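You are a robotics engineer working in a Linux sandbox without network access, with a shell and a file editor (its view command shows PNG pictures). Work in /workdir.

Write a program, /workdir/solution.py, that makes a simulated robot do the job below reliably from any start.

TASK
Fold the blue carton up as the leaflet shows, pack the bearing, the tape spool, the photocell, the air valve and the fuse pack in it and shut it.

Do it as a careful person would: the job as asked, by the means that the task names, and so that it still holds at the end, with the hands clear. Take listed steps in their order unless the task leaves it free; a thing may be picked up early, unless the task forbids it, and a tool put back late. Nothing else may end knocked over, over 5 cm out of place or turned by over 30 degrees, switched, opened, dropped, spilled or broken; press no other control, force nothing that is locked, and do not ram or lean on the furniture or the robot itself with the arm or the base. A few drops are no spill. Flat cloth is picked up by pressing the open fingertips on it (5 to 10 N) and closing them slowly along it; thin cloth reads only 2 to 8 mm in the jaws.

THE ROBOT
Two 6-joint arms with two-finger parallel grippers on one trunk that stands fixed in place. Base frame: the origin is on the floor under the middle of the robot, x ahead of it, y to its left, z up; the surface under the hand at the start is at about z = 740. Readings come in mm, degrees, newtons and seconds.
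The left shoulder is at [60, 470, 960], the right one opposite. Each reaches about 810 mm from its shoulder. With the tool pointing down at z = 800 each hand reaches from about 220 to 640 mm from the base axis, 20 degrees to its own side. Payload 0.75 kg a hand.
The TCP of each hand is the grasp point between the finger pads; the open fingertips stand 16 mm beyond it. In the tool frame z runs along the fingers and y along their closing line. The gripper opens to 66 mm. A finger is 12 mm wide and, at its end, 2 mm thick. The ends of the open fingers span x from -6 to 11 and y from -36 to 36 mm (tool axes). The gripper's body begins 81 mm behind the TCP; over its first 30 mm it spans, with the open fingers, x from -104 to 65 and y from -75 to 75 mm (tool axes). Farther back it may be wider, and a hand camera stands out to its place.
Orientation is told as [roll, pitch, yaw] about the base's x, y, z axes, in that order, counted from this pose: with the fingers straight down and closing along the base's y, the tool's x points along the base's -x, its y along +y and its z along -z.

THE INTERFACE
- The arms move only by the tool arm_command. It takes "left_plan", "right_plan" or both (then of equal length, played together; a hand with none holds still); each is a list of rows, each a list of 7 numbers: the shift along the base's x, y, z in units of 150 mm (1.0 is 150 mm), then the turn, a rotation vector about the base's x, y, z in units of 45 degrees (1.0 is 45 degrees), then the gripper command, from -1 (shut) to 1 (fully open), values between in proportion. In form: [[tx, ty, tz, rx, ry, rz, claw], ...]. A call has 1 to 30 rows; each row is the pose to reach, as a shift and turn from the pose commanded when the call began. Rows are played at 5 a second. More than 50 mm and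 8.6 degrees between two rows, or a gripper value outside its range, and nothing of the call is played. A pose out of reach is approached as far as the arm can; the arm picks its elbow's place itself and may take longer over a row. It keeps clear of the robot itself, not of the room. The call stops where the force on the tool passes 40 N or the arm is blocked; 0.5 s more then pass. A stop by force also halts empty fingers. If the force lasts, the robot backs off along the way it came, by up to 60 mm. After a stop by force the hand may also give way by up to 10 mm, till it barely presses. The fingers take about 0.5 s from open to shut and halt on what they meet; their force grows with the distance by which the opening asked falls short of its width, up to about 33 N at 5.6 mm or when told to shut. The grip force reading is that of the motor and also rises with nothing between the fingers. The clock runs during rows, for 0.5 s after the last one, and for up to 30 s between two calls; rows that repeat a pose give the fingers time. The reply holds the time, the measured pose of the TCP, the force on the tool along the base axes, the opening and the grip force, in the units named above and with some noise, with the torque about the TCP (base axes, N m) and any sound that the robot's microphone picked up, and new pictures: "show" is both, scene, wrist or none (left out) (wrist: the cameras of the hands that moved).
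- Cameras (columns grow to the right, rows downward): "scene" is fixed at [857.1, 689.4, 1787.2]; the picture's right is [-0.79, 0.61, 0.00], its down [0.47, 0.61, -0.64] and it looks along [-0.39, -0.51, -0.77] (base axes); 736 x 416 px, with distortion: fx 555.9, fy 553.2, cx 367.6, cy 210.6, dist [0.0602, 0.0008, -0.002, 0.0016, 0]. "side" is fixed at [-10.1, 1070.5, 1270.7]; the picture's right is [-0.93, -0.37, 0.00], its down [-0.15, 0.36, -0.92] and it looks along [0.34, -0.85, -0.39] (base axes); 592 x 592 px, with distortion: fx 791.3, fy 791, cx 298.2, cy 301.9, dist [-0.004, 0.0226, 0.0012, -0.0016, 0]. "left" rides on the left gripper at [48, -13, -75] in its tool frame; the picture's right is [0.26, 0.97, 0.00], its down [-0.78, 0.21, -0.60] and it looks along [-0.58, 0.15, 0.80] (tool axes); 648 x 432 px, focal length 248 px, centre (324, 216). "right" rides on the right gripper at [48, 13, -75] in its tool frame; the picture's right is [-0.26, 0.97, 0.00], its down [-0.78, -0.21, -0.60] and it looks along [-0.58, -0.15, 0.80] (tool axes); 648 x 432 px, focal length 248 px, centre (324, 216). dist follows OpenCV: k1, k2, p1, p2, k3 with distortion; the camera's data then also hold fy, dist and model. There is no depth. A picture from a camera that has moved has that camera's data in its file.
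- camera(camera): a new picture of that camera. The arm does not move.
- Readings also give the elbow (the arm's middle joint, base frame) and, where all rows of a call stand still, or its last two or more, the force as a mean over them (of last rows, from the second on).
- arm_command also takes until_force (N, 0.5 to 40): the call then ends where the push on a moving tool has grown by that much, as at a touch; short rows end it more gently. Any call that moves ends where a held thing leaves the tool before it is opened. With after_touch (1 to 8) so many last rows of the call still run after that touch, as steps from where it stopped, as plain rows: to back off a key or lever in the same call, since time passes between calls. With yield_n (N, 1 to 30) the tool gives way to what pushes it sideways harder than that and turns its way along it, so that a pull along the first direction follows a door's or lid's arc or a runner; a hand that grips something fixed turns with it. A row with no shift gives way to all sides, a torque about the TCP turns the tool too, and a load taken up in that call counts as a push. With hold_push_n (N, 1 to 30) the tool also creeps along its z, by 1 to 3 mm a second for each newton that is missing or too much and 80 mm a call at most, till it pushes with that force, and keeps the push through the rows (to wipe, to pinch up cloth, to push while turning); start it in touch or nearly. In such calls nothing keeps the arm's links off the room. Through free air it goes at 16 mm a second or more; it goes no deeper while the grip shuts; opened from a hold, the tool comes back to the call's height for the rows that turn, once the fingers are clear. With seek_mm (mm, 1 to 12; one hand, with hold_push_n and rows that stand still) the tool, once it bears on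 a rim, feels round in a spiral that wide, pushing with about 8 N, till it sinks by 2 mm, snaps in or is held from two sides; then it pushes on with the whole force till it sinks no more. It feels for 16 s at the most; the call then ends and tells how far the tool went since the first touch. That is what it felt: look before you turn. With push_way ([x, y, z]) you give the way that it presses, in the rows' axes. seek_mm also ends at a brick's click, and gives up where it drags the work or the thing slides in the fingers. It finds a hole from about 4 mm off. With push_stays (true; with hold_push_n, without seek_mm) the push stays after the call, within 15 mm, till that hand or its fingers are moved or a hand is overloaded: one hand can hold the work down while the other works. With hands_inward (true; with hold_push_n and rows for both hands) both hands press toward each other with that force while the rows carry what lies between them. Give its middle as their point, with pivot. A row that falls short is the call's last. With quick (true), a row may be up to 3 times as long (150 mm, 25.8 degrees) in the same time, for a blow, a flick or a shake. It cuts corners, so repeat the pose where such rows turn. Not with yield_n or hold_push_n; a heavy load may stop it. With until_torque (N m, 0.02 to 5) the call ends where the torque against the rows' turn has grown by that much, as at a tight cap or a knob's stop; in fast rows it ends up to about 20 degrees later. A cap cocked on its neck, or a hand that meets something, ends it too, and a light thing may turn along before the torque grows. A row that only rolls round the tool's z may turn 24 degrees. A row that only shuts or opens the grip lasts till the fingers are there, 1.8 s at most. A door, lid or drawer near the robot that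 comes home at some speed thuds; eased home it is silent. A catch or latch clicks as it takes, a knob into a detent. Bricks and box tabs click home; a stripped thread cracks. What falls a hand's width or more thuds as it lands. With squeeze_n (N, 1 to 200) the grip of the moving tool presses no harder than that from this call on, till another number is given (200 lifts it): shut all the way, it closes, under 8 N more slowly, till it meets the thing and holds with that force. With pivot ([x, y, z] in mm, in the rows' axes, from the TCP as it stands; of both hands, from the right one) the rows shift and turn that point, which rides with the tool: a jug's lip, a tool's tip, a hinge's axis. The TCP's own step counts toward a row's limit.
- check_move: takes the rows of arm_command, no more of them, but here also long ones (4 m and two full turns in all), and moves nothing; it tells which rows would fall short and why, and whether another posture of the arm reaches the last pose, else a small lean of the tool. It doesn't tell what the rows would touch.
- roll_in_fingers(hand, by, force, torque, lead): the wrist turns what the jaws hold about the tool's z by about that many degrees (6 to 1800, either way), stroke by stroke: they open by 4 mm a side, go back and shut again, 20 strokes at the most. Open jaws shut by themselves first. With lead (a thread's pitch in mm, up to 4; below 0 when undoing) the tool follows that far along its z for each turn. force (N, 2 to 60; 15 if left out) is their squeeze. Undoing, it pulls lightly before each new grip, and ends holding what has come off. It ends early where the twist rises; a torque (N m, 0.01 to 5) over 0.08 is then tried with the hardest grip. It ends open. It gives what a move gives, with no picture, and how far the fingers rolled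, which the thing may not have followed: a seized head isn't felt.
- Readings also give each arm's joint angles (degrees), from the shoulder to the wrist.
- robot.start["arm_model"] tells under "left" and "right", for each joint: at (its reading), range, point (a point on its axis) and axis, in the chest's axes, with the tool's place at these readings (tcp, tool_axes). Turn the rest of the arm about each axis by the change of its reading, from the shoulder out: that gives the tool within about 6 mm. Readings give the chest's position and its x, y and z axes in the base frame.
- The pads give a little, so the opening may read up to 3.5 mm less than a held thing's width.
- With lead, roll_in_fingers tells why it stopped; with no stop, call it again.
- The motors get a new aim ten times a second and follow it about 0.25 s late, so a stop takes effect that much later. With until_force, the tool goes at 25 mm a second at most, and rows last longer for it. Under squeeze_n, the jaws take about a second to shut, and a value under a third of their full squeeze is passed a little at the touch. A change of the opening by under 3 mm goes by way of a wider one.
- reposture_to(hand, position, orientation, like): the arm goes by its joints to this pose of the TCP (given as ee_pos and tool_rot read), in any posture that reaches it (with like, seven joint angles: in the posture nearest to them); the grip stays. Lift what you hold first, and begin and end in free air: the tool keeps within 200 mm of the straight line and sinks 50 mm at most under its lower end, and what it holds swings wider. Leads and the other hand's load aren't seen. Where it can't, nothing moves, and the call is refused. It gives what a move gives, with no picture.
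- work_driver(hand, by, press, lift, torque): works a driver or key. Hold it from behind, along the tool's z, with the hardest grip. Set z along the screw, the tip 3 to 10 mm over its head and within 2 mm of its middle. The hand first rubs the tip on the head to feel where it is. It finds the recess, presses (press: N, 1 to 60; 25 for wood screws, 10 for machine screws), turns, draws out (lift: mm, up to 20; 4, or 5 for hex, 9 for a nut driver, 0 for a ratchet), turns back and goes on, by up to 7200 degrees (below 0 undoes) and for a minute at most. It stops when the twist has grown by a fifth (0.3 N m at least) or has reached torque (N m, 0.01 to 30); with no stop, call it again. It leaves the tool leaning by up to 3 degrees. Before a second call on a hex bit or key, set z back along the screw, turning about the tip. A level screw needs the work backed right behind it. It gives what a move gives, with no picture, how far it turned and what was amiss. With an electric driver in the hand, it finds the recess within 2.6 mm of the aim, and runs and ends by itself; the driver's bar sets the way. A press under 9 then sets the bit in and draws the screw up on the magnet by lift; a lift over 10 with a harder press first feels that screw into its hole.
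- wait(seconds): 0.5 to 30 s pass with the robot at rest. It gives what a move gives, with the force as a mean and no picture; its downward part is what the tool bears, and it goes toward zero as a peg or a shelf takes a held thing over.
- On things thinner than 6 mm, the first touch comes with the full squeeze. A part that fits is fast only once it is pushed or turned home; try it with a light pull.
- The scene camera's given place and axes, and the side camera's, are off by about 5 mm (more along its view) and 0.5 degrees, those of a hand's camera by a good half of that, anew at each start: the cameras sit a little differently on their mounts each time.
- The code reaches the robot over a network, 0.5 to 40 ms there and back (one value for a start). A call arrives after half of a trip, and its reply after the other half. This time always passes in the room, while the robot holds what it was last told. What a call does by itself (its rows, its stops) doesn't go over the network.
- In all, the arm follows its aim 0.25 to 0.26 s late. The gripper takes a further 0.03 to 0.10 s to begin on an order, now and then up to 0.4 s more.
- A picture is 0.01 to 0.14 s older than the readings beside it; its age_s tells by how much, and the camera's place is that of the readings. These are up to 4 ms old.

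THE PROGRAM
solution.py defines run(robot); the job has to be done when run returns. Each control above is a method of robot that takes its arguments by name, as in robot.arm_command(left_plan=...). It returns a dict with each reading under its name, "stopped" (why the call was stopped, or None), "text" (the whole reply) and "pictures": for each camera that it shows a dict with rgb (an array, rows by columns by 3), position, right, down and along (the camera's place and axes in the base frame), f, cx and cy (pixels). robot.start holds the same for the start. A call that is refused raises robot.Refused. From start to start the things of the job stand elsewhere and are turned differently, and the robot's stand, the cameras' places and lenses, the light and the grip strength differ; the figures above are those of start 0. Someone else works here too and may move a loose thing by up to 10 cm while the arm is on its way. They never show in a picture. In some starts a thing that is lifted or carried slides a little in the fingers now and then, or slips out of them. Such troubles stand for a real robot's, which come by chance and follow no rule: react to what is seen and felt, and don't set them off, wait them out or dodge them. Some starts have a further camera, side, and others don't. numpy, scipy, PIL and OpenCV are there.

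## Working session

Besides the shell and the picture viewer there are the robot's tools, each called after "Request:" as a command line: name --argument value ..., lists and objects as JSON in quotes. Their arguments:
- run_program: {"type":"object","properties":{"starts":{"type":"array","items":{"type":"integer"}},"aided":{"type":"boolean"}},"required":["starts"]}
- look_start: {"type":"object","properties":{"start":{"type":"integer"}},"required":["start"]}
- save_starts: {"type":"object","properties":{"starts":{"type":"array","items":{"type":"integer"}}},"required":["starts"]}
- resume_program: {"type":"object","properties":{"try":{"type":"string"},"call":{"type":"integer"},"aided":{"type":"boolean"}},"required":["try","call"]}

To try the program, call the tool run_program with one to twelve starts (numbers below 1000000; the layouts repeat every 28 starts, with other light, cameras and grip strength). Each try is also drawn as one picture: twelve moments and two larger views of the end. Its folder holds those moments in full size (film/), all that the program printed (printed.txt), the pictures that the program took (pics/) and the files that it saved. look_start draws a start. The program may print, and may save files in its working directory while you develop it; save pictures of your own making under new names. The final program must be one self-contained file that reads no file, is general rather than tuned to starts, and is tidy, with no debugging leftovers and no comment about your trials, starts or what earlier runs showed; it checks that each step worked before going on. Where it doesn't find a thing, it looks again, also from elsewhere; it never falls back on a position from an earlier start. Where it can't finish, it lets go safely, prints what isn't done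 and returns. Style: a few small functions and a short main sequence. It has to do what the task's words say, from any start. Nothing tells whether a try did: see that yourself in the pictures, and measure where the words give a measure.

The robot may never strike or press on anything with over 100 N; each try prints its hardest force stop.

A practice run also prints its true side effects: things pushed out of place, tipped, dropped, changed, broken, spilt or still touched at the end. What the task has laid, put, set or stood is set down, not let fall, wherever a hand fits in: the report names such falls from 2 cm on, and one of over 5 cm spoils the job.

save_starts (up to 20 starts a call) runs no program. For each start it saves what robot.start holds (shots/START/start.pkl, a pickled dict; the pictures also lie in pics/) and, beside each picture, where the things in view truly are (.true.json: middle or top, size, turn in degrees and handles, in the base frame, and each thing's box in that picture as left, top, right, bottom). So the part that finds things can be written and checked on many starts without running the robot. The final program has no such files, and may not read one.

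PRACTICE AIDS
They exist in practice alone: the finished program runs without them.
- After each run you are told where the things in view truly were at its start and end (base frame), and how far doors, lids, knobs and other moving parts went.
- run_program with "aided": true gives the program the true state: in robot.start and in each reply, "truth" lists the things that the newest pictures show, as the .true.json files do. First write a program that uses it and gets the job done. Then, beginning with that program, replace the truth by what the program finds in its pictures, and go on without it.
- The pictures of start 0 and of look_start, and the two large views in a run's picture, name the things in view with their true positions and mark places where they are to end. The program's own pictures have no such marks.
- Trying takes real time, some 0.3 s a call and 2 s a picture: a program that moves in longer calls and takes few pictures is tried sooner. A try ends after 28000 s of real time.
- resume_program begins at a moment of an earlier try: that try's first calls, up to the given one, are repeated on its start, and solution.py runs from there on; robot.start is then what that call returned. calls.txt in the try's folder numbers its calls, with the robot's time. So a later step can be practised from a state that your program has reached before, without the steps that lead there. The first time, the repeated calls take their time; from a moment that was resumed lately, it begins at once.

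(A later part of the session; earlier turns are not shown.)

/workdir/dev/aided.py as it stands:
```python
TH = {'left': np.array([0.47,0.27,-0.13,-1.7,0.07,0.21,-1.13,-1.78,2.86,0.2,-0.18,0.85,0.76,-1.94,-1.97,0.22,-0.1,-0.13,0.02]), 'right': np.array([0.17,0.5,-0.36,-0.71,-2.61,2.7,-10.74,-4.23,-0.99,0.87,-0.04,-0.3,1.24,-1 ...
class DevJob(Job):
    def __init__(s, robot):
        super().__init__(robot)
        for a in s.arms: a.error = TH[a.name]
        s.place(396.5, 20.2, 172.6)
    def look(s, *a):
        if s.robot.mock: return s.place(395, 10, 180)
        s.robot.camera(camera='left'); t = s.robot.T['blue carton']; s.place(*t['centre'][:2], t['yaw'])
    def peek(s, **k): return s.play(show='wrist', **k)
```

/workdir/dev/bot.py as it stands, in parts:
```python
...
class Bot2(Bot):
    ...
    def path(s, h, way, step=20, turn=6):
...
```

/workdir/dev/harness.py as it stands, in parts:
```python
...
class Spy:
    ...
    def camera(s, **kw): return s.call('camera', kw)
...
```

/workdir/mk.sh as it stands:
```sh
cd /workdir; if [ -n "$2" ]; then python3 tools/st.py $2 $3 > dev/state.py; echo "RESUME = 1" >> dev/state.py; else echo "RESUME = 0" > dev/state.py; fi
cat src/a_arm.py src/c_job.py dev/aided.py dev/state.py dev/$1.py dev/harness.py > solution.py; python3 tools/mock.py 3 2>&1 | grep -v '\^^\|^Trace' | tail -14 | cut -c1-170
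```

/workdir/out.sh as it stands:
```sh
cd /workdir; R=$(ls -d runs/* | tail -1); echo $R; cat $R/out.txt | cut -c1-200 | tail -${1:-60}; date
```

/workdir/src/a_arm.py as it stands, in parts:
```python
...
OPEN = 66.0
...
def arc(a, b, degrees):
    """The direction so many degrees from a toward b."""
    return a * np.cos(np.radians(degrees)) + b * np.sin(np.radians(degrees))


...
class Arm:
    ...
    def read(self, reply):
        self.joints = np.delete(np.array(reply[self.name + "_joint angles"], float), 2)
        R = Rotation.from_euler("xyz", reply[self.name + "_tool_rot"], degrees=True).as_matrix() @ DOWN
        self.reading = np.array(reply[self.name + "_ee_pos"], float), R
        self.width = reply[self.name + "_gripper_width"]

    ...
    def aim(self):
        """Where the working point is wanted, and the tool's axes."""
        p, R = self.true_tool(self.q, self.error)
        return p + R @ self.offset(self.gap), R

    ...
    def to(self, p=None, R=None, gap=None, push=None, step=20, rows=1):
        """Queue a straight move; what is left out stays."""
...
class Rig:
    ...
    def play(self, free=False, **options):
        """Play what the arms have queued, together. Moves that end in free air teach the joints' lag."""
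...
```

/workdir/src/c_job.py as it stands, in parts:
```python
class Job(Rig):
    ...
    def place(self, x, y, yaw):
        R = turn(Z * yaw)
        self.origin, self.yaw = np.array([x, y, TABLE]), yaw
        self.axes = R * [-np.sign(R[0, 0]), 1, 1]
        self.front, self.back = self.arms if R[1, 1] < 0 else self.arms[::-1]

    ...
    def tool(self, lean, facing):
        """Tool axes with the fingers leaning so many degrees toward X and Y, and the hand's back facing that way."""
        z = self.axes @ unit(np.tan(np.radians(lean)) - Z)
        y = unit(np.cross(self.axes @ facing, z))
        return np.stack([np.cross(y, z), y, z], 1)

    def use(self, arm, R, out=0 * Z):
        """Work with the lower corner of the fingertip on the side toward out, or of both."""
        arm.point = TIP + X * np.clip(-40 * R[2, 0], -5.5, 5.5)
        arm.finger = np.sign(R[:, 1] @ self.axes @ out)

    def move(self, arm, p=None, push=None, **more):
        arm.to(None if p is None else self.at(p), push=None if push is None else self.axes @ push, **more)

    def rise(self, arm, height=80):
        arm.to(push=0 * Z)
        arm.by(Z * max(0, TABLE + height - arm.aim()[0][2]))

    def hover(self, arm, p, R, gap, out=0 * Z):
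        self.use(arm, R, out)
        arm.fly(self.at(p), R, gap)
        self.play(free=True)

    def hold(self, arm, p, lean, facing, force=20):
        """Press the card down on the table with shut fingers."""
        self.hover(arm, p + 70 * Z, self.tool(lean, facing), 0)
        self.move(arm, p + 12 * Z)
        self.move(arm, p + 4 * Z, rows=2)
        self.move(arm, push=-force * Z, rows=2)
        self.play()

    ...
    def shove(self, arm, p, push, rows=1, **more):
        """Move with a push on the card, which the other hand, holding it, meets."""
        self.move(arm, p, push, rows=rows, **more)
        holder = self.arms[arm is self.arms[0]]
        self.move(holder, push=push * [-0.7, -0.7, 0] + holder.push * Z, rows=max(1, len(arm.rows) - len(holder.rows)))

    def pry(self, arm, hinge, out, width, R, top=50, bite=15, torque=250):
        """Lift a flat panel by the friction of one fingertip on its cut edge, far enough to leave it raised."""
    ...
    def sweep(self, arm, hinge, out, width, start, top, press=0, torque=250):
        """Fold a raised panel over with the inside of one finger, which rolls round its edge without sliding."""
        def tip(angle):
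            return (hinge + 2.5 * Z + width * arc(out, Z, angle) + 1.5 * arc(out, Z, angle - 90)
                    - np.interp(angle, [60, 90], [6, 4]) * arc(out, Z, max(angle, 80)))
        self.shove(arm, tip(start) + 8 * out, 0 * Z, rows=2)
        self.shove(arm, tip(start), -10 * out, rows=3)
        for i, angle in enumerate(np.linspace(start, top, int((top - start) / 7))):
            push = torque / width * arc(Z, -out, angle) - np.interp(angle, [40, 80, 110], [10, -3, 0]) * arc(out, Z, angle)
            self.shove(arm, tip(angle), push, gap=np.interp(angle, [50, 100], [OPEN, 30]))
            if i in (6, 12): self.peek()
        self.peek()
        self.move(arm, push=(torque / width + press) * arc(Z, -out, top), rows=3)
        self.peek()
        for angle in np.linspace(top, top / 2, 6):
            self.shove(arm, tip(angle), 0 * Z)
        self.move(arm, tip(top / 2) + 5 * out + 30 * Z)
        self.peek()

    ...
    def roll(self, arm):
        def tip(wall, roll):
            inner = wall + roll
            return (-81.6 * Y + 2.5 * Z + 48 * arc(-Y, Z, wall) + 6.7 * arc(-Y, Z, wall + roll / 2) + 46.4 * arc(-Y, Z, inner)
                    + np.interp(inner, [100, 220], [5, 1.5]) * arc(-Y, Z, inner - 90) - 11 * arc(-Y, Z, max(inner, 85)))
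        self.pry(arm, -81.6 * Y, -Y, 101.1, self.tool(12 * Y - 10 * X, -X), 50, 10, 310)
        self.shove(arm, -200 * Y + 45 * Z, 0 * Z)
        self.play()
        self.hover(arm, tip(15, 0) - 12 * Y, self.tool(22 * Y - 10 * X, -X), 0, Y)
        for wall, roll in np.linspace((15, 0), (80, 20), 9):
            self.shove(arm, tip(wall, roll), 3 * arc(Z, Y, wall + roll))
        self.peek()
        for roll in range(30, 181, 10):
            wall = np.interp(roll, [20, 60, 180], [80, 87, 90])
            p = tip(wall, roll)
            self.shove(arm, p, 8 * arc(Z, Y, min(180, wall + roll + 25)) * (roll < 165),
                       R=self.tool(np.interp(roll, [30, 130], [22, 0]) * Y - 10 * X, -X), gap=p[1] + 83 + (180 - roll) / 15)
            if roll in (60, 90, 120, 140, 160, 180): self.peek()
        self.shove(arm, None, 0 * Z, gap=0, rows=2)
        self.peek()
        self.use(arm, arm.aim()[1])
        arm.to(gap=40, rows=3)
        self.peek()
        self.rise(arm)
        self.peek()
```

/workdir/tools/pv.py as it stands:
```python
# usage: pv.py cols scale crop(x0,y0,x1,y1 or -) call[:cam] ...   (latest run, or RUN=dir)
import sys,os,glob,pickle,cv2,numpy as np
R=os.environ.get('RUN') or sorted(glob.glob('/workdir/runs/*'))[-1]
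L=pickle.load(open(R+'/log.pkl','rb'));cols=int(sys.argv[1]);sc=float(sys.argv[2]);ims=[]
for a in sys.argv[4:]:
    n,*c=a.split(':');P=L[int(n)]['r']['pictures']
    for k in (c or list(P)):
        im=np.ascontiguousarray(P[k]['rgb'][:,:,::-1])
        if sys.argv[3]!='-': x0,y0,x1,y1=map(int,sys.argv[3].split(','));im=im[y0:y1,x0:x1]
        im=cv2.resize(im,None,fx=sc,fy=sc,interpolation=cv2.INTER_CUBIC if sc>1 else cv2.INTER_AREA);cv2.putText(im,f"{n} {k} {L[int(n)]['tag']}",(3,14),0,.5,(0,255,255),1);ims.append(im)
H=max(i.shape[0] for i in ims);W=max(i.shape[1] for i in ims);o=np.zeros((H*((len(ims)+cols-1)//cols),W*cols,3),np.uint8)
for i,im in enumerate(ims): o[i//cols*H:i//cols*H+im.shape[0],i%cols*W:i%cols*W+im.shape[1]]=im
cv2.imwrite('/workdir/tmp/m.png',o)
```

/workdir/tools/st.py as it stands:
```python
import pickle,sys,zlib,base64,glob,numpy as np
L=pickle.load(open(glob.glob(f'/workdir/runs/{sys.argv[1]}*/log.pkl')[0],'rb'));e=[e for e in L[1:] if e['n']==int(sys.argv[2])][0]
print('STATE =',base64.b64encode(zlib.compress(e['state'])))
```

```bash
cd /workdir; sh out.sh 90
```

```text
runs/033_start3
13 hover r 150,40,34 e -1,0,3 F -1,-2,3 w66/0
14 pry r 151,40,-0 e -0,0,-1 F -1,-0,11 w66/0
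15 pry r 143,41,0 e -2,1,0 F 17,6,5 w66/0 l -10,-9,3 e 0,1,-1 F -3,-8,25 w0/26 [400, 11, 741, 177, 0]
16 pry r 130,45,31 e 4,4,-6 F 14,3,0 w66/0 l -11,-9,3 e -1,1,-1 F -5,-3,21 w0/26 [401, 10, 741, 178, 0] rs=40
17 sweep r 119,42,36 e -0,2,-1 F 6,2,-5 w59/3 l -11,-9,3 e -1,1,-1 F -1,-3,22 w0/26 [402, 10, 741, 178, 0] rs=57
18 sweep r 83,41,46 e -2,1,1 F 8,5,2 w31/2 l -11,-9,3 e -1,1,-1 F -3,-2,24 w0/25 rs=103
19 sweep r 55,41,24 e 0,1,11 F 13,20,27 w31/3 l -12,-10,3 e -2,0,-1 F 4,-4,23 w0/26 [402, 11, 741, 178, 0] rs=149 rbe=-31 rfe=-31
20 sweep r 51,40,16 e -4,0,3 F 8,8,27 w30/1 rs=162 rbe=-79 rfe=-79
21 sweep r 109,40,74 e 1,0,-1 F 0,0,-5 w30/0 l -12,-10,3 e -2,0,-1 F 0,0,24 w0/26 rs=84 rbe=-38 rfe=-38
23 hover r -151,40,31 e -0,0,-0 F 11,8,2 w66/0
24 pry r -151,41,1 e -0,1,-0 F -1,-0,11 w65/0
25 pry r -144,41,1 e 1,1,-0 F -16,-1,-2 w66/0 l -9,-10,3 e -2,0,-1 F 13,-2,23 w0/26
26 pry r -127,43,37 e -1,2,-1 F -22,-4,4 w66/0 l -8,-10,3 e -1,1,-1 F 15,-4,23 w0/26 [402, 11, 741, 177, 0] ls=50
27 sweep r -112,33,35 e 8,-7,-2 F -15,-7,-5 w59/2 l -8,-10,3 e -1,1,-1 F 4,-0,21 w0/25 ls=70
28 sweep r -79,35,41 e 7,-5,-3 F -13,-8,-4 w30/2 l -8,-10,3 e -1,1,-1 F 9,-3,23 w0/26 ls=115
29 sweep r -71,45,23 e -16,5,10 F -8,-1,13 w30/1 l -8,-10,3 e -1,1,-1 F 5,-3,22 w0/26 ls=141 lbe=-12 lfe=-12
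30 sweep r -74,50,17 e -19,10,4 F -13,-2,23 w31/6 ls=147 lbe=-28 lfe=-28
31 sweep r -107,41,74 e 1,1,-1 F -0,-1,-5 w30/0 l -8,-10,3 e -1,1,-1 F 1,-2,24 w0/26 ls=78 lbe=-10 lfe=-10
33 hover r -140,94,69 e 0,0,-2 F -10,-8,-5 w66/0
34 ear r -84,36,12 e -1,1,1 F 10,6,3 w20/0 lbe=165 ls=65
35 ear r -54,93,80 e -0,-0,0 F 1,-0,-5 w20/0 [402, 10, 741, 177, 0] lbe=84 lfe=-9
36 hover r 140,92,71 e -1,-1,0 F -5,-8,-3 w66/0
37 ear r 70,39,11 e -12,5,-0 F -9,-5,1 w19/0 rbe=172 rs=82
38 ear r 52,94,79 e -2,1,-1 F -1,0,-5 w20/0 rbe=90
39 hover l -1,-189,130 e -1,1,-0 F -6,5,-2 w66/0
40 hover r -1,42,69 e -1,2,-1 F 6,5,2 w0/26
41 hold r -1,41,3 e -1,1,-1 F 4,7,25 w0/26
42 hover l -140,-94,71 e 1,-0,-0 F 10,-3,2 w66/0
43 ear l -80,-35,12 e -0,0,1 F 10,-5,3 w20/0 [402, 12, 741, 177, 0] lfe=161
44 ear l -53,-95,81 e -0,-2,1 F -0,0,-4 w20/0 lfe=82
45 hover l -134,-30,70 e 1,-0,-0 F 11,-6,1 w66/0
46 erect l -98,-28,37 e 0,2,1 F -12,5,-3 w66/0 ls=92
47 erect l -122,-31,81 e -2,-1,1 F -1,2,-5 w66/0 ls=78
48 hover l 140,-92,71 e -1,1,-0 F -4,6,-4 w66/0
49 ear l 81,-34,12 e 1,2,1 F -6,5,-5 w20/0 rfe=170 rs=69
50 ear l 51,-94,82 e -2,-1,2 F -1,2,-4 w20/0 rfe=87
51 hover l 133,-30,70 e -2,0,0 F 3,-5,1 w66/0
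52 erect l 96,-31,37 e -2,-1,1 F 5,-5,3 w66/0 rs=92
53 erect l 120,-29,82 e -0,1,2 F 0,-0,-5 w66/0 rs=85
56 hover l 0,-190,30 e 0,-1,-1 F -1,0,2 w66/0
57 pry l -1,-190,2 e -1,-1,1 F -0,-2,19 w66/0
58 pry r -1,42,2 e -1,1,-2 F 5,14,24 w0/26 l 1,-181,2 e 1,1,0 F 5,-12,2 w66/1
59 pry r -1,42,3 e -1,1,-1 F 4,9,21 w0/26 l 14,-127,80 e 13,18,1 F 1,-1,-4 w66/0 [403, 12, 741, 177, 0] fw=6 wt=-2
60 roll r -1,41,3 e -1,0,-1 F 6,4,21 w0/26 l -2,-201,46 e -2,-1,1 F -7,4,-3 w66/0
61 hover l -0,-191,13 e -0,0,0 F -2,0,3 w0/26
62 roll r -2,41,3 e -2,0,-1 F 2,6,25 w0/26 l 5,-81,94 e 5,7,2 F 6,-5,1 w0/26 [403, 13, 741, 177, 0]
63 roll r -2,41,3 e -2,0,-1 F 1,4,26 w0/26 l 6,-54,69 e 6,-1,-10 F 5,-5,1 w38/0 iw=-1
64 roll r -2,41,3 e -2,0,-1 F -0,2,24 w0/26 l 3,-47,49 e 3,-3,-11 F 6,-6,1 w45/0
65 roll r -2,41,3 e -2,0,-1 F 0,2,23 w0/26 l 3,-49,28 e 3,-4,-10 F 5,-7,2 w42/0
66 roll r -2,41,3 e -2,0,-1 F 1,2,24 w0/26 l 5,-57,16 e 5,-5,-12 F 0,1,2 w34/0
67 roll r -2,41,3 e -2,0,-1 F -1,0,23 w0/26 l 5,-67,8 e 5,-5,-11 F -1,1,2 w22/0
68 roll r -2,41,3 e -2,0,-1 F -0,1,23 w0/26 l 1,-74,14 e 1,-0,-1 F -6,8,-5 w10/0
69 roll r -2,41,3 e -2,0,-1 F 0,1,23 w0/25 l -1,-73,15 e -1,0,-0 F 6,-6,1 w0/26
70 roll l -2,-73,15 e -2,0,0 F -3,3,0 w40/0
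71 roll l -2,-72,83 e -2,1,3 F -1,-0,-5 w40/0
clock 148.5
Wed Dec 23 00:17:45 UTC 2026
```

```bash
cd /workdir; sed -i 's/-X), 50, 10, 310)/-X), 45, 16, 310)/; s/self.shove(arm, tip(wall, roll), 3 \* arc(Z, Y, wall + roll))/self.shove(arm, tip(wall, roll), 3 * arc(Z, Y, wall + roll) - np.interp(wall, [30, 60], [8, 0]) * arc(-Y, Z, wall), rows=3 if wall == 15 else 1)/' src/c_job.py
cat > dev/f3.py <<'E'
def main(j):
    F, B = j.front, j.back
    j.roll(F)
    j.robot.camera(camera='side')
E
sh mk.sh f3 033 55
```

```text
ok 72 calls 26 s
```

Request:
resume_program --try "033_start3" --call 55 --aided true

```text
start 3: the program ran to its end; ended at 150 s after 17 calls; force stops 0; side effects: kit box is still touched; picture: runs/034_start3/film.png
truly, at the start (base frame, mm): blue carton middle [396.0, 20.0, 741.0], turned 173.0 degrees; bearing middle [374.0, 360.0, 749.0], turned -137.0 degrees; blue carton inside top [396.0, 19.0, 743.0], turned 173.0 degrees; tape spool middle [529.0, 282.0, 749.0], turned 66.0 degrees; photocell middle [266.0, 235.0, 749.0], turned -103.0 degrees; air valve middle [468.0, -368.0, 750.0], turned -5.0 degrees; fuse pack middle [299.0, -407.0, 749.0], turned -82.0 degrees; blue carton right front ear middle [291.0, 142.0, 741.0], turned to -0.0 degrees (shut 90.0, open 0.0); blue carton front wall middle [410.0, 125.0, 741.0], turned to -0.0 degrees (shut 90.0, open 0.0); blue carton wall top middle [414.0, 152.0, 741.0], turned to -0.0 degrees (shut 90.0, open 0.0); blue carton inner wall middle [417.0, 179.0, 741.0], turned to 0.0 degrees (shut 90.0, open 0.0); blue carton right side middle [277.0, 36.0, 741.0], turned to 0.0 degrees (shut 90.0, open 0.0); blue carton right lid wing middle [260.0, -173.0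, 741.0], turned to 0.0 degrees (shut 90.0, open 0.0); blue carton lid middle [370.0, -184.0, 741.0], turned to 0.0 degrees (shut 90.0, open 0.0); blue carton back wall middle [383.0, -85.0, 741.0], turned to -0.0 degrees (shut 90.0, open 0.0); blue carton right back ear middle [263.0, -68.0, 741.0], turned to 0.0 degrees (shut 90.0, open 0.0)
truly, at the end (base frame, mm): blue carton middle [404.0, 13.0, 741.0], turned 177.0 degrees; bearing middle [374.0, 360.0, 749.0], turned -137.0 degrees; blue carton inside top [404.0, 11.0, 743.0], turned 177.0 degrees; tape spool middle [529.0, 282.0, 749.0], turned 66.0 degrees; photocell middle [266.0, 235.0, 749.0], turned -103.0 degrees; air valve middle [468.0, -368.0, 750.0], turned -5.0 degrees; fuse pack middle [299.0, -407.0, 749.0], turned -82.0 degrees; blue carton inner wall middle [408.0, 104.0, 798.0], turned to 46.4 degrees (shut 90.0, open 0.0); blue carton back wall middle [398.0, -93.0, 742.0], turned to 0.3 degrees (shut 90.0, open 0.0); blue carton wall top middle [410.0, 124.0, 782.0], turned to 51.0 degrees (shut 90.0, open 0.0); blue carton right back ear middle [328.0, -61.0, 768.0], turned to 90.4 degrees (shut 90.0, open 0.0); blue carton front wall middle [409.0, 110.0, 760.0], turned to 50.5 degrees (shut 90.0, open 0.0); blue carton left back ear middle [474.0, -72.0, 770.0], turned to 84.2 degrees (shut 90.0, open 0.0); blue carton left front ear middle [481.0, 91.0, 771.0], turned to 82.5 degrees (shut 90.0, open 0.0); blue carton right front ear middle [338.0, 96.0, 768.0], turned to 87.2 degrees (shut 90.0, open 0.0); blue carton right side middle [305.0, 18.0, 766.0], turned to 84.6 degrees (shut 90.0, open 0.0)
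truly, parts that move: blue carton right front ear turns from 90 (shut) to 0 (open) degrees: -0 at the start, -78.8 to 169.8 on the way, 87.2 at the end; blue carton front wall turns from 90 (shut) to 0 (open) degrees: -0 at the start, -0 to 90.8 on the way, 50.5 at the end; blue carton wall top turns from 90 (shut) to 0 (open) degrees: -0 at the start, -0 to 97.4 on the way, 51 at the end; blue carton inner wall turns from 90 (shut) to 0 (open) degrees: 0 at the start, 0 to 89.4 on the way, 46.4 at the end; blue carton right side turns from 90 (shut) to 0 (open) degrees: 0 at the start, 0 to 161.5 on the way, 84.6 at the end; blue carton right lid wing turns from 90 (shut) to 0 (open) degrees: 0 at the start, 0 to 0.1 on the way, 0.1 at the end; blue carton lid turns from 90 (shut) to 0 (open) degrees: 0 at the start, -0.1 to 0 on the way, -0.1 at the end; blue carton back wall turns from 90 (shut) to 0 (open) degrees: -0 at the start, -0 to 0.3 on the way, 0.3 at the end
```

```bash
cd /workdir; sh out.sh 90
```

```text
runs/034_start3
56 hover l 1,-190,30 e 1,-1,-1 F 1,-0,2 w66/0
57 pry l -0,-189,2 e -0,-1,1 F 1,-1,17 w66/0
58 pry r -1,42,2 e -1,1,-2 F 4,15,22 w0/26 l 1,-181,2 e 1,2,0 F 6,-19,2 w66/1
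59 pry r -1,40,3 e -1,-1,-1 F 3,10,19 w0/26 l 21,-124,72 e 20,28,-2 F 0,-1,-5 w66/0 [402, 13, 741, 177, 0] wt=12 iw=2
60 roll r -1,40,3 e -1,-1,-1 F 2,1,20 w0/26 l -2,-201,46 e -2,-1,1 F -6,3,-4 w66/0
61 hover l -1,-192,13 e -1,0,-0 F -2,0,2 w0/25
62 roll r -1,40,3 e -1,-1,-1 F -0,4,23 w0/25 l -0,-85,94 e -0,4,2 F 5,-6,2 w0/26 [403, 13, 741, 177, 0] iw=12 wt=30 fw=70 lfe=84
63 roll r -1,40,3 e -1,-1,-1 F 1,1,24 w0/26 l 3,-50,75 e 3,4,-4 F 6,-5,6 w38/1 iw=19 wt=39 fw=91 lfe=98 rfe=94
64 roll r -1,40,3 e -1,-1,-1 F 3,3,22 w0/26 l 3,-42,55 e 3,2,-5 F 2,-2,6 w45/0 wt=65 iw=24 lfe=102 rfe=97 ls=85
65 roll r -1,40,3 e -1,-1,-1 F 4,3,23 w0/26 l 2,-45,32 e 2,0,-6 F 5,-5,4 w42/0 wt=88 iw=35 lfe=94 rfe=94 ls=89
66 roll r -1,40,3 e -1,-1,-1 F 3,3,22 w0/26 l 4,-52,21 e 4,0,-6 F -2,3,6 w34/1 iw=44 wt=97 fw=89 lfe=90 rfe=90
67 roll r -1,40,3 e -1,-1,-1 F 2,4,24 w0/26 l 3,-61,15 e 3,1,-4 F -1,4,6 w26/2 iw=62
68 roll r -1,40,3 e -1,-1,-1 F 3,4,22 w0/26 l 4,-66,15 e 4,8,-0 F -4,6,-4 w18/28 iw=83 wt=83
69 roll r -2,40,3 e -2,-1,-1 F 1,3,23 w0/26 l 3,-66,15 e 3,7,-0 F 12,-12,7 w17/25 iw=89 wt=78
70 roll l 3,-73,15 e 3,0,-0 F 0,-0,1 w40/1 [404, 13, 741, 177, 0] iw=75 fw=88 wt=76
71 roll l -1,-71,82 e -1,3,2 F -1,0,-4 w39/0 iw=46 wt=51 fw=50 lfe=82 rfe=87
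clock 150.2
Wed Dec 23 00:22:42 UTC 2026
```

```bash
cd /workdir; python3 tools/pv.py 2 0.9 - 58:left 59:left 66:left 69:left
```

```text
Traceback (most recent call last):
  File "/workdir/tools/pv.py", line 6, in <module>
    n,*c=a.split(':');P=L[int(n)]['r']['pictures']
                        ~^^^^^^^^
IndexError: list index out of range
```

View /workdir/tmp/m.png

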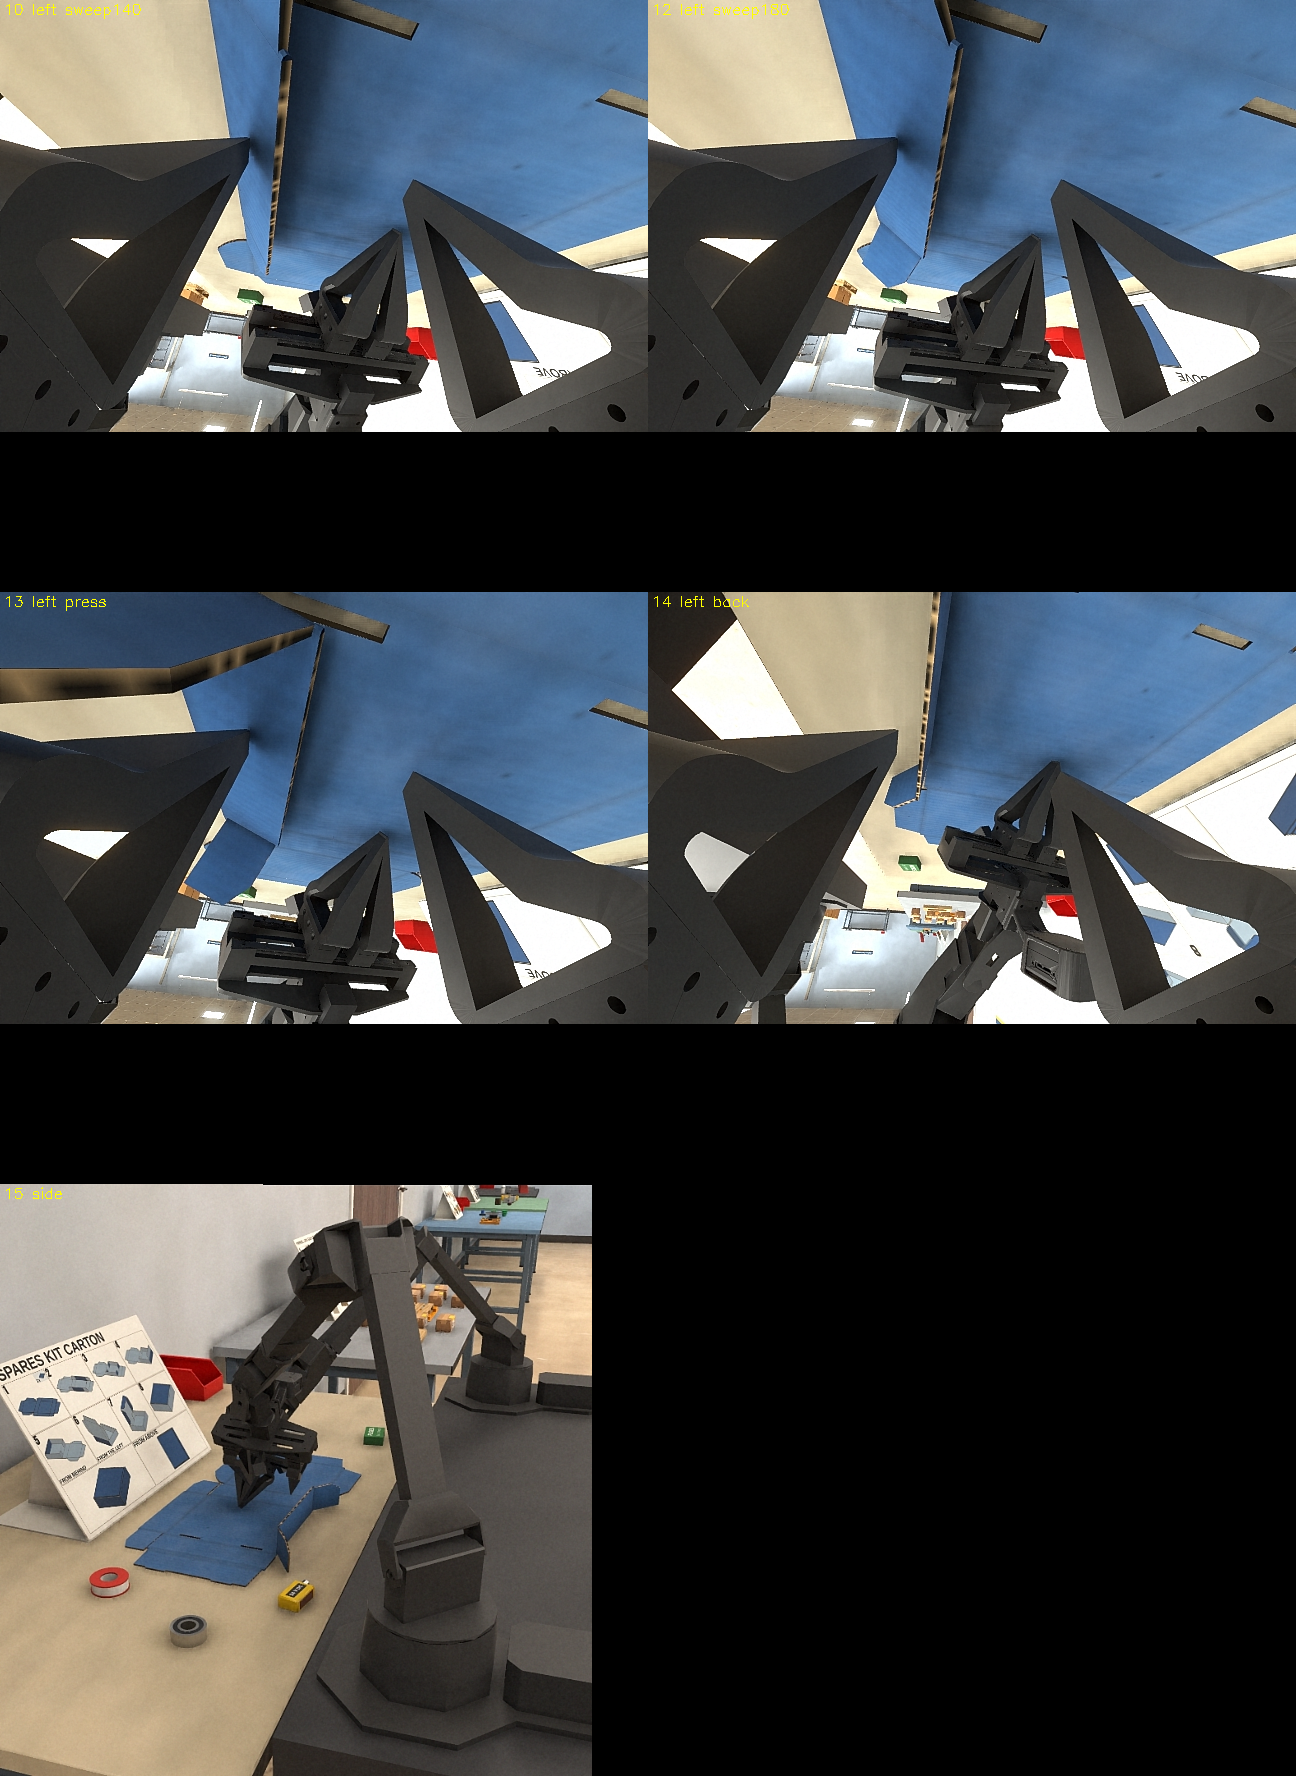

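```bash
cd /workdir; cat > tools/pv.py <<'E'
import sys,glob,pickle,os,numpy as np,cv2
if os.path.exists('/workdir/tmp/m.png'): os.remove('/workdir/tmp/m.png')
d=sorted(glob.glob(f"/workdir/runs/{os.environ.get('R','')}*"))[-1];L={e['n']:e for e in pickle.load(open(d+'/log.pkl','rb'))}
cols,sc,crop=int(sys.argv[1]),float(sys.argv[2]),sys.argv[3];T=[]
for a in sys.argv[4:]:
    n,*c=a.split(':');P=L[int(n)]['r']['pictures']
    for k in c or P:
        im=P[k]['rgb'][...,::-1]
        if crop!='-': x0,y0,x1,y1=map(int,crop.split(','));im=im[y0:y1,x0:x1]
        im=cv2.resize(im,None,fx=sc,fy=sc,interpolation=cv2.INTER_AREA if sc<1 else cv2.INTER_CUBIC);cv2.putText(im,f"{n} {k} {L[int(n)]['tag']}",(4,14),0,.45,(0,255,255));T.append(im)
h=max(t.shape[0] for t in T);w=max(t.shape[1] for t in T);M=np.zeros((h*-(-len(T)//cols),w*cols,3),np.uint8)
for i,t in enumerate(T): M[i//cols*h:,i%cols*w:][:t.shape[0],:t.shape[1]]=t
cv2.imwrite('/workdir/tmp/m.png',M)
E
python3 tools/pv.py 2 0.9 - 58:left 64:right 66:left 69:left
```

```text
(no output)
```

View /workdir/tmp/m.png

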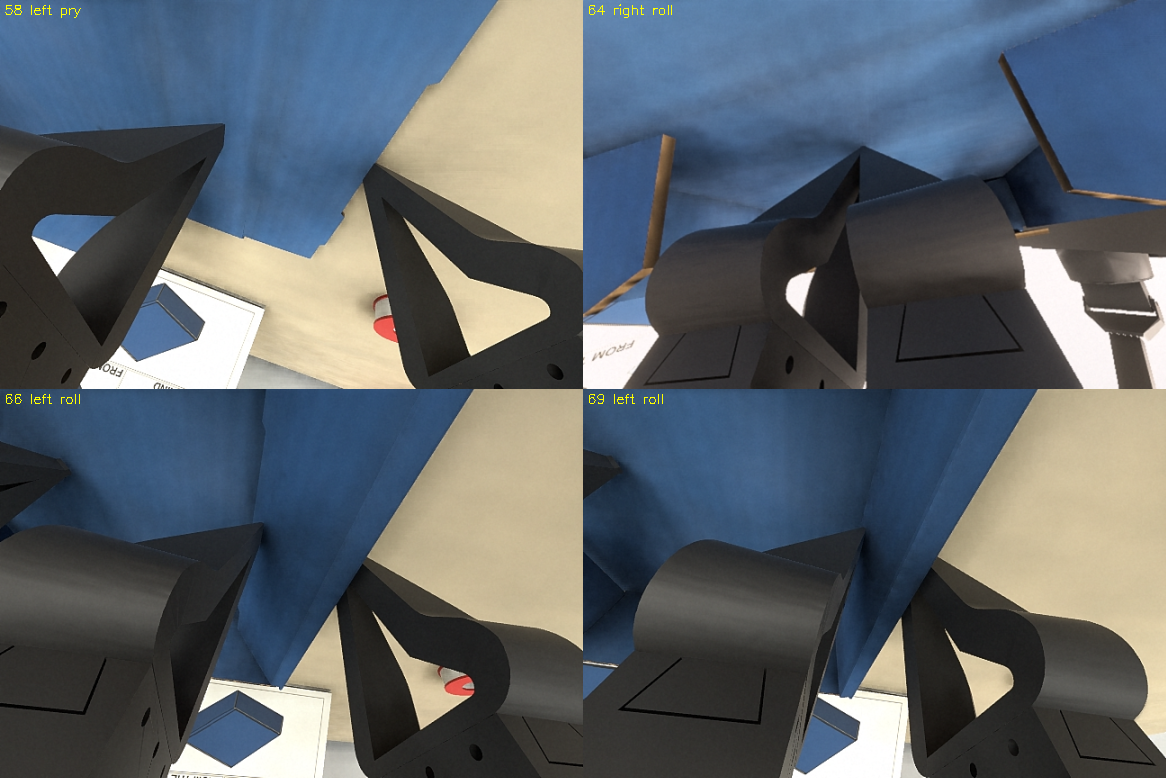

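```bash
cd /workdir; cat > dev/f4.py <<'E'
def main(j):
    F, B = j.front, j.back
    j.shove(F, -60*Y+12*Z, 0*Z, R=j.tool(-12*Y-10*X, -X), gap=30, rows=3); j.peek()
    j.use(F, F.aim()[1])
    j.move(F, -77*Y+10*Z, gap=0, rows=3); F.to(rows=2); j.peek()
    for lean in (-6, 0, 6, 0, -6):
        j.move(F, R=j.tool(lean*Y-10*X, -X), rows=3); j.peek()
    F.to(gap=40, rows=3); j.peek()
    j.rise(F); j.peek()
E
sh mk.sh f4 034 66
```

```text
ok 75 calls 11 s
```

Request:
resume_program --try "034_start3" --call 66 --aided true

```text
start 3: the program ran to its end; ended at 156 s after 9 calls; force stops 0; side effects: kit box is still touched; picture: runs/035_start3/film.png
truly, at the start (base frame, mm): blue carton middle [396.0, 20.0, 741.0], turned 173.0 degrees; bearing middle [374.0, 360.0, 749.0], turned -137.0 degrees; blue carton inside top [396.0, 19.0, 743.0], turned 173.0 degrees; tape spool middle [529.0, 282.0, 749.0], turned 66.0 degrees; photocell middle [266.0, 235.0, 749.0], turned -103.0 degrees; air valve middle [468.0, -368.0, 750.0], turned -5.0 degrees; fuse pack middle [299.0, -407.0, 749.0], turned -82.0 degrees; blue carton right front ear middle [291.0, 142.0, 741.0], turned to -0.0 degrees (shut 90.0, open 0.0); blue carton front wall middle [410.0, 125.0, 741.0], turned to -0.0 degrees (shut 90.0, open 0.0); blue carton wall top middle [414.0, 152.0, 741.0], turned to -0.0 degrees (shut 90.0, open 0.0); blue carton inner wall middle [417.0, 179.0, 741.0], turned to 0.0 degrees (shut 90.0, open 0.0); blue carton right side middle [277.0, 36.0, 741.0], turned to 0.0 degrees (shut 90.0, open 0.0); blue carton right lid wing middle [260.0, -173.0, 741.0], turned to 0.0 degrees (shut 90.0, open 0.0); blue carton lid middle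 [370.0, -184.0, 741.0], turned to 0.0 degrees (shut 90.0, open 0.0); blue carton back wall middle [383.0, -85.0, 741.0], turned to -0.0 degrees (shut 90.0, open 0.0); blue carton right back ear middle [263.0, -68.0, 741.0], turned to 0.0 degrees (shut 90.0, open 0.0)
truly, at the end (base frame, mm): blue carton middle [405.0, 12.0, 741.0], turned 176.0 degrees; bearing middle [374.0, 360.0, 749.0], turned -137.0 degrees; blue carton inside top [405.0, 10.0, 743.0], turned 176.0 degrees; tape spool middle [529.0, 282.0, 749.0], turned 66.0 degrees; photocell middle [266.0, 235.0, 749.0], turned -103.0 degrees; air valve middle [468.0, -368.0, 750.0], turned -5.0 degrees; fuse pack middle [299.0, -407.0, 749.0], turned -82.0 degrees; blue carton wall top middle [410.0, 90.0, 790.0], turned to 79.1 degrees (shut 90.0, open 0.0); blue carton back wall middle [398.0, -94.0, 742.0], turned to 0.3 degrees (shut 90.0, open 0.0); blue carton inner wall middle [410.0, 87.0, 767.0], turned to 99.9 degrees (shut 90.0, open 0.0); blue carton front wall middle [410.0, 94.0, 766.0], turned to 89.5 degrees (shut 90.0, open 0.0); blue carton right back ear middle [331.0, -62.0, 765.0], turned to 90.4 degrees (shut 90.0, open 0.0); blue carton left back ear middle [470.0, -73.0, 766.0], turned to 84.1 degrees (shut 90.0, open 0.0); blue carton left front ear middle [477.0, 86.0, 766.0], turned to 89.6 degrees (shut 90.0, open 0.0); blue carton right front ear middle [343.0, 94.0, 766.0], turned to 89.6 degrees (shut 90.0, open 0.0); blue carton left side middle [501.0, 6.0, 766.0], turned to 89.7 degrees (shut 90.0, open 0.0)
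truly, parts that move: blue carton right front ear turns from 90 (shut) to 0 (open) degrees: -0 at the start, -0 to 97 on the way, 89.6 at the end; blue carton front wall turns from 90 (shut) to 0 (open) degrees: -0 at the start, -0 to 90.8 on the way, 89.5 at the end; blue carton wall top turns from 90 (shut) to 0 (open) degrees: -0 at the start, -0 to 97.4 on the way, 79.1 at the end; blue carton inner wall turns from 90 (shut) to 0 (open) degrees: 0 at the start, 0 to 113.4 on the way, 99.9 at the end; blue carton right side turns from 90 (shut) to 0 (open) degrees: 0 at the start, 0 to 84.6 on the way, 84.4 at the end; blue carton right lid wing turns from 90 (shut) to 0 (open) degrees: 0 at the start, 0 to 0 on the way, 0 at the end; blue carton lid turns from 90 (shut) to 0 (open) degrees: 0 at the start, -0.1 to 0 on the way, -0.1 at the end; blue carton back wall turns from 90 (shut) to 0 (open) degrees: -0 at the start, -0 to 0.3 on the way, 0.3 at the end
```

```bash
cd /workdir; sh out.sh 90
```

```text
runs/035_start3
67 main r -2,40,3 e -2,-1,-1 F 1,2,22 w0/26 l 3,-57,14 e 3,3,2 F 11,-11,6 w31/5 iw=56 fw=89 wt=97 lfe=90 rfe=90
68 main l 0,-76,18 e 0,1,8 F 8,-8,21 w18/28 [404, 13, 741, 177, 0] iw=99 fw=91 wt=71 lfe=92 rfe=92
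69 main l -1,-78,17 e -1,-1,7 F -2,2,4 w9/33 [405, 12, 741, 177, 0] iw=111 wt=69 lfe=90 rfe=90
70 main l -1,-78,17 e -1,-1,7 F -1,2,4 w8/33
71 main l -1,-78,17 e -1,-1,7 F -3,3,4 w9/33 iw=113 wt=66
72 main l -1,-78,16 e -1,-1,6 F 12,-13,15 w8/32 iw=106 wt=74
73 main l -2,-78,16 e -2,-1,6 F 13,-14,13 w9/33 [405, 12, 741, 176, 0] iw=101 wt=80
73    !! heard: click, click
74 main l -2,-78,16 e -2,-1,6 F -3,4,-1 w40/0 fw=90
75 main l -1,-75,82 e -1,2,2 F -1,1,-5 w40/0
clock 155.8
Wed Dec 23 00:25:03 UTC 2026
```

```bash
cd /workdir; python3 - <<'E'
s=open('src/c_job.py').read()
s=s.replace("            if i in (6, 12): self.peek()\n","")
s=s.replace("push = torque / width * arc(Z, -out, angle) -","push = (torque / width + np.interp(angle, [130, 150], [0, press * .7])) * arc(Z, -out, min(angle, 152 if press > 10 else 180)) -")
s=s.replace("(torque / width + press) * arc(Z, -out, top)","(torque / width + press) * arc(Z, -out, 155 if press > 10 else 180)")
s+='''
    def lid_tip(self, wall, lid, depth=18):
        return (81.6 * Y + 2.5 * Z + 48.1 * arc(Y, Z, wall) + 154 * arc(Y, Z, wall + lid) + 1.5 * arc(Y, Z, wall + lid - 90)
                - depth * arc(Y, Z, max(wall + lid, 75)))
'''
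open('src/c_job.py','w').write(s)
E
cat > dev/f5.py <<'E'
def main(j):
    F, B = j.front, j.back
    j.look(); j.rise(B, 100); j.hover(B, 330*Y+100*Z, j.tool(-5*Y, -Y), OPEN)
    j.hold(F, 205*Y, 46*Y-12*X, Y)
    for out in (X, -X):
        j.pry(B, 92*out+250*Y, out, 39.4, j.tool(-8*out-42*Y, -Y), torque=200)
        j.sweep(B, 92*out+250*Y, out, 38, 15, 180, 3, 200)
    j.look()
    R = j.tool(-15*Y+8*X, -X)
    j.pry(B, 282.9*Y-40*X, Y, 39.5, R, torque=200)
    j.sweep(B, 282.9*Y-40*X, Y, 38, 15, 180, 3, 200)
    j.rise(F, 120)
    j.hold(F, -10*Y, 20*Y-10*X, -X)
    j.look()
    j.robot.camera(camera='side')
    j.pry(B, 81.6*Y, Y, 203, R, 32, 8, 250)
    j.shove(B, j.lid_tip(8, 0)+8*Y, 0*Z); j.peek()
    for w in np.linspace(8, 90, 14):
        j.shove(B, j.lid_tip(w, min(8, w-8)), 1.5*arc(Z,-Y,w)-np.interp(w,[30,60],[6,0])*arc(Y,Z,w), rows=3 if w == 8 else 1, step=30)
    j.peek()
    j.robot.camera(camera='side')
E
sh mk.sh f5 035 75
```

```text
    os.chdir('/workdir/tmp');open('out.txt','w');m=Mock(int(sys.argv[1]));runpy.run_path('/workdir/solution.py')['run'](m);print('ok',m.n,'calls',round(m.t),'s');[print(*
  File "/workdir/solution.py", line 466, in run
    try: main(job)
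  File "/workdir/solution.py", line 403, in main
    j.hold(F, 205*Y, 46*Y-12*X, Y)
  File "/workdir/solution.py", line 246, in hold
    self.move(arm, p + 12 * Z)
  File "/workdir/solution.py", line 232, in move
    arm.to(None if p is None else self.at(p), push=None if push is None else self.axes @ push, **more)
  File "/workdir/solution.py", line 158, in to
    self.queue(self.solve(p0 + (p - p0) * k, turn(spin * k) @ R0, g, self.q), g, push0 + (push - push0) * k)
  File "/workdir/solution.py", line 116, in solve
    raise Failed("beyond a joint's range")
<run_path>.Failed: beyond a joint's range
```

```bash
cd /workdir; python3 - <<'E'
s=open('dev/f5.py').read()
s=s.replace("    j.hold(F, 205*Y, 46*Y-12*X, Y)\n","""    j.hover(F, -78*Y+75*Z, j.tool(0*X, -X), 30); j.move(F, -78*Y+25*Z); F.to(gap=0, rows=3); j.play()
    j.place(390, 75, 180); j.move(F, -78*Y+25*Z, R=j.tool(0*X, -X), step=12); F.to(rows=2); F.to(gap=30, rows=3); j.rise(F, 100); j.play(); j.look()
    j.hold(F, 205*Y, 40*Y-8*X, Y)
""")
open('dev/f5.py','w').write(s)
s=open('dev/aided.py').read()
s=s.replace("return s.place(395, 10, 180)","return")
open('dev/aided.py','w').write(s)
E
sh mk.sh f5 035 75
```

```text
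    try: main(job)
  File "/workdir/solution.py", line 420, in main
    j.shove(B, j.lid_tip(w, min(8, w-8)), 1.5*arc(Z,-Y,w)-np.interp(w,[30,60],[6,0])*arc(Y,Z,w), rows=3 if w == 8 else 1, step=30)
  File "/workdir/solution.py", line 281, in shove
    self.move(arm, p, push, rows=rows, **more)
  File "/workdir/solution.py", line 232, in move
    arm.to(None if p is None else self.at(p), push=None if push is None else self.axes @ push, **more)
  File "/workdir/solution.py", line 158, in to
    self.queue(self.solve(p0 + (p - p0) * k, turn(spin * k) @ R0, g, self.q), g, push0 + (push - push0) * k)
  File "/workdir/solution.py", line 111, in solve
    both = self.inverse(p1, R1) - self.error[:6]
  File "/workdir/solution.py", line 76, in inverse
    raise Failed("out of reach")
<run_path>.Failed: out of reach
```

```bash
cd /workdir; sed -i 's/max(wall + lid, 75)/max(wall + lid, 48)/' src/c_job.py; sed -i 's/j.shove(B, j.lid_tip(8, 0)+8\*Y, 0\*Z)/j.shove(B, j.lid_tip(8, 0)+25*Y+20*Z, 0*Z, R=j.tool(-42*Y, -X)); j.shove(B, j.lid_tip(8, 0)+20*Y, 0*Z)/' dev/f5.py; sh mk.sh f5 035 75
```

```text
ok 115 calls 100 s
((90, 'hands'), (8, (0, 0)))
```

Request:
resume_program --try "035_start3" --call 75 --aided true

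```text
start 3: the program ran to its end; ended at 259 s after 44 calls; force stops 0; side effects: kit box is still touched; picture: runs/036_start3/film.png
truly, at the start (base frame, mm): blue carton middle [396.0, 20.0, 741.0], turned 173.0 degrees; bearing middle [374.0, 360.0, 749.0], turned -137.0 degrees; blue carton inside top [396.0, 19.0, 743.0], turned 173.0 degrees; tape spool middle [529.0, 282.0, 749.0], turned 66.0 degrees; photocell middle [266.0, 235.0, 749.0], turned -103.0 degrees; air valve middle [468.0, -368.0, 750.0], turned -5.0 degrees; fuse pack middle [299.0, -407.0, 749.0], turned -82.0 degrees; blue carton right front ear middle [291.0, 142.0, 741.0], turned to -0.0 degrees (shut 90.0, open 0.0); blue carton front wall middle [410.0, 125.0, 741.0], turned to -0.0 degrees (shut 90.0, open 0.0); blue carton wall top middle [414.0, 152.0, 741.0], turned to -0.0 degrees (shut 90.0, open 0.0); blue carton inner wall middle [417.0, 179.0, 741.0], turned to 0.0 degrees (shut 90.0, open 0.0); blue carton right side middle [277.0, 36.0, 741.0], turned to 0.0 degrees (shut 90.0, open 0.0); blue carton right lid wing middle [260.0, -173.0, 741.0], turned to 0.0 degrees (shut 90.0, open 0.0); blue carton lid middle [370.0, -184.0, 741.0], turned to 0.0 degrees (shut 90.0, open 0.0); blue carton back wall middle [383.0, -85.0, 741.0], turned to -0.0 degrees (shut 90.0, open 0.0); blue carton right back ear middle [263.0, -68.0, 741.0], turned to 0.0 degrees (shut 90.0, open 0.0)
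truly, at the end (base frame, mm): blue carton middle [391.0, 73.0, 741.0], turned -179.0 degrees; bearing middle [374.0, 360.0, 749.0], turned -137.0 degrees; blue carton inside top [391.0, 72.0, 743.0], turned -179.0 degrees; tape spool middle [529.0, 282.0, 749.0], turned 66.0 degrees; photocell middle [266.0, 235.0, 749.0], turned -103.0 degrees; air valve middle [468.0, -368.0, 750.0], turned -5.0 degrees; fuse pack middle [299.0, -407.0, 749.0], turned -82.0 degrees; blue carton inner wall middle [390.0, 148.0, 767.0], turned to 100.0 degrees (shut 90.0, open 0.0); blue carton front wall middle [389.0, 155.0, 766.0], turned to 89.5 degrees (shut 90.0, open 0.0); blue carton wall top middle [389.0, 152.0, 790.0], turned to 79.0 degrees (shut 90.0, open 0.0); blue carton left side middle [487.0, 75.0, 766.0], turned to 89.5 degrees (shut 90.0, open 0.0); blue carton right side middle [294.0, 72.0, 766.0], turned to 89.7 degrees (shut 90.0, open 0.0); blue carton left back ear middle [462.0, -7.0, 766.0], turned to 84.0 degrees (shut 90.0, open 0.0); blue carton right back ear middle [322.0, -6.0, 766.0], turned to 90.3 degrees (shut 90.0, open 0.0); blue carton back wall middle [392.0, -32.0, 741.0], turned to 0.1 degrees (shut 90.0, open 0.0); blue carton lid middle [394.0, -132.0, 751.0], turned to 6.9 degrees (shut 90.0, open 0.0)
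truly, parts that move: blue carton right front ear turns from 90 (shut) to 0 (open) degrees: -0 at the start, -0 to 91.9 on the way, 89.6 at the end; blue carton front wall turns from 90 (shut) to 0 (open) degrees: -0 at the start, -0 to 90.7 on the way, 89.5 at the end; blue carton wall top turns from 90 (shut) to 0 (open) degrees: -0 at the start, -0 to 97.4 on the way, 79 at the end; blue carton inner wall turns from 90 (shut) to 0 (open) degrees: 0 at the start, 0 to 113.4 on the way, 100 at the end; blue carton right side turns from 90 (shut) to 0 (open) degrees: 0 at the start, 0 to 90.1 on the way, 89.7 at the end; blue carton right lid wing turns from 90 (shut) to 0 (open) degrees: 0 at the start, 0 to 8.9 on the way, 8.9 at the end; blue carton lid turns from 90 (shut) to 0 (open) degrees: 0 at the start, -0.1 to 24.9 on the way, 6.9 at the end; blue carton back wall turns from 90 (shut) to 0 (open) degrees: -0 at the start, -0.2 to 0.3 on the way, 0.1 at the end
```

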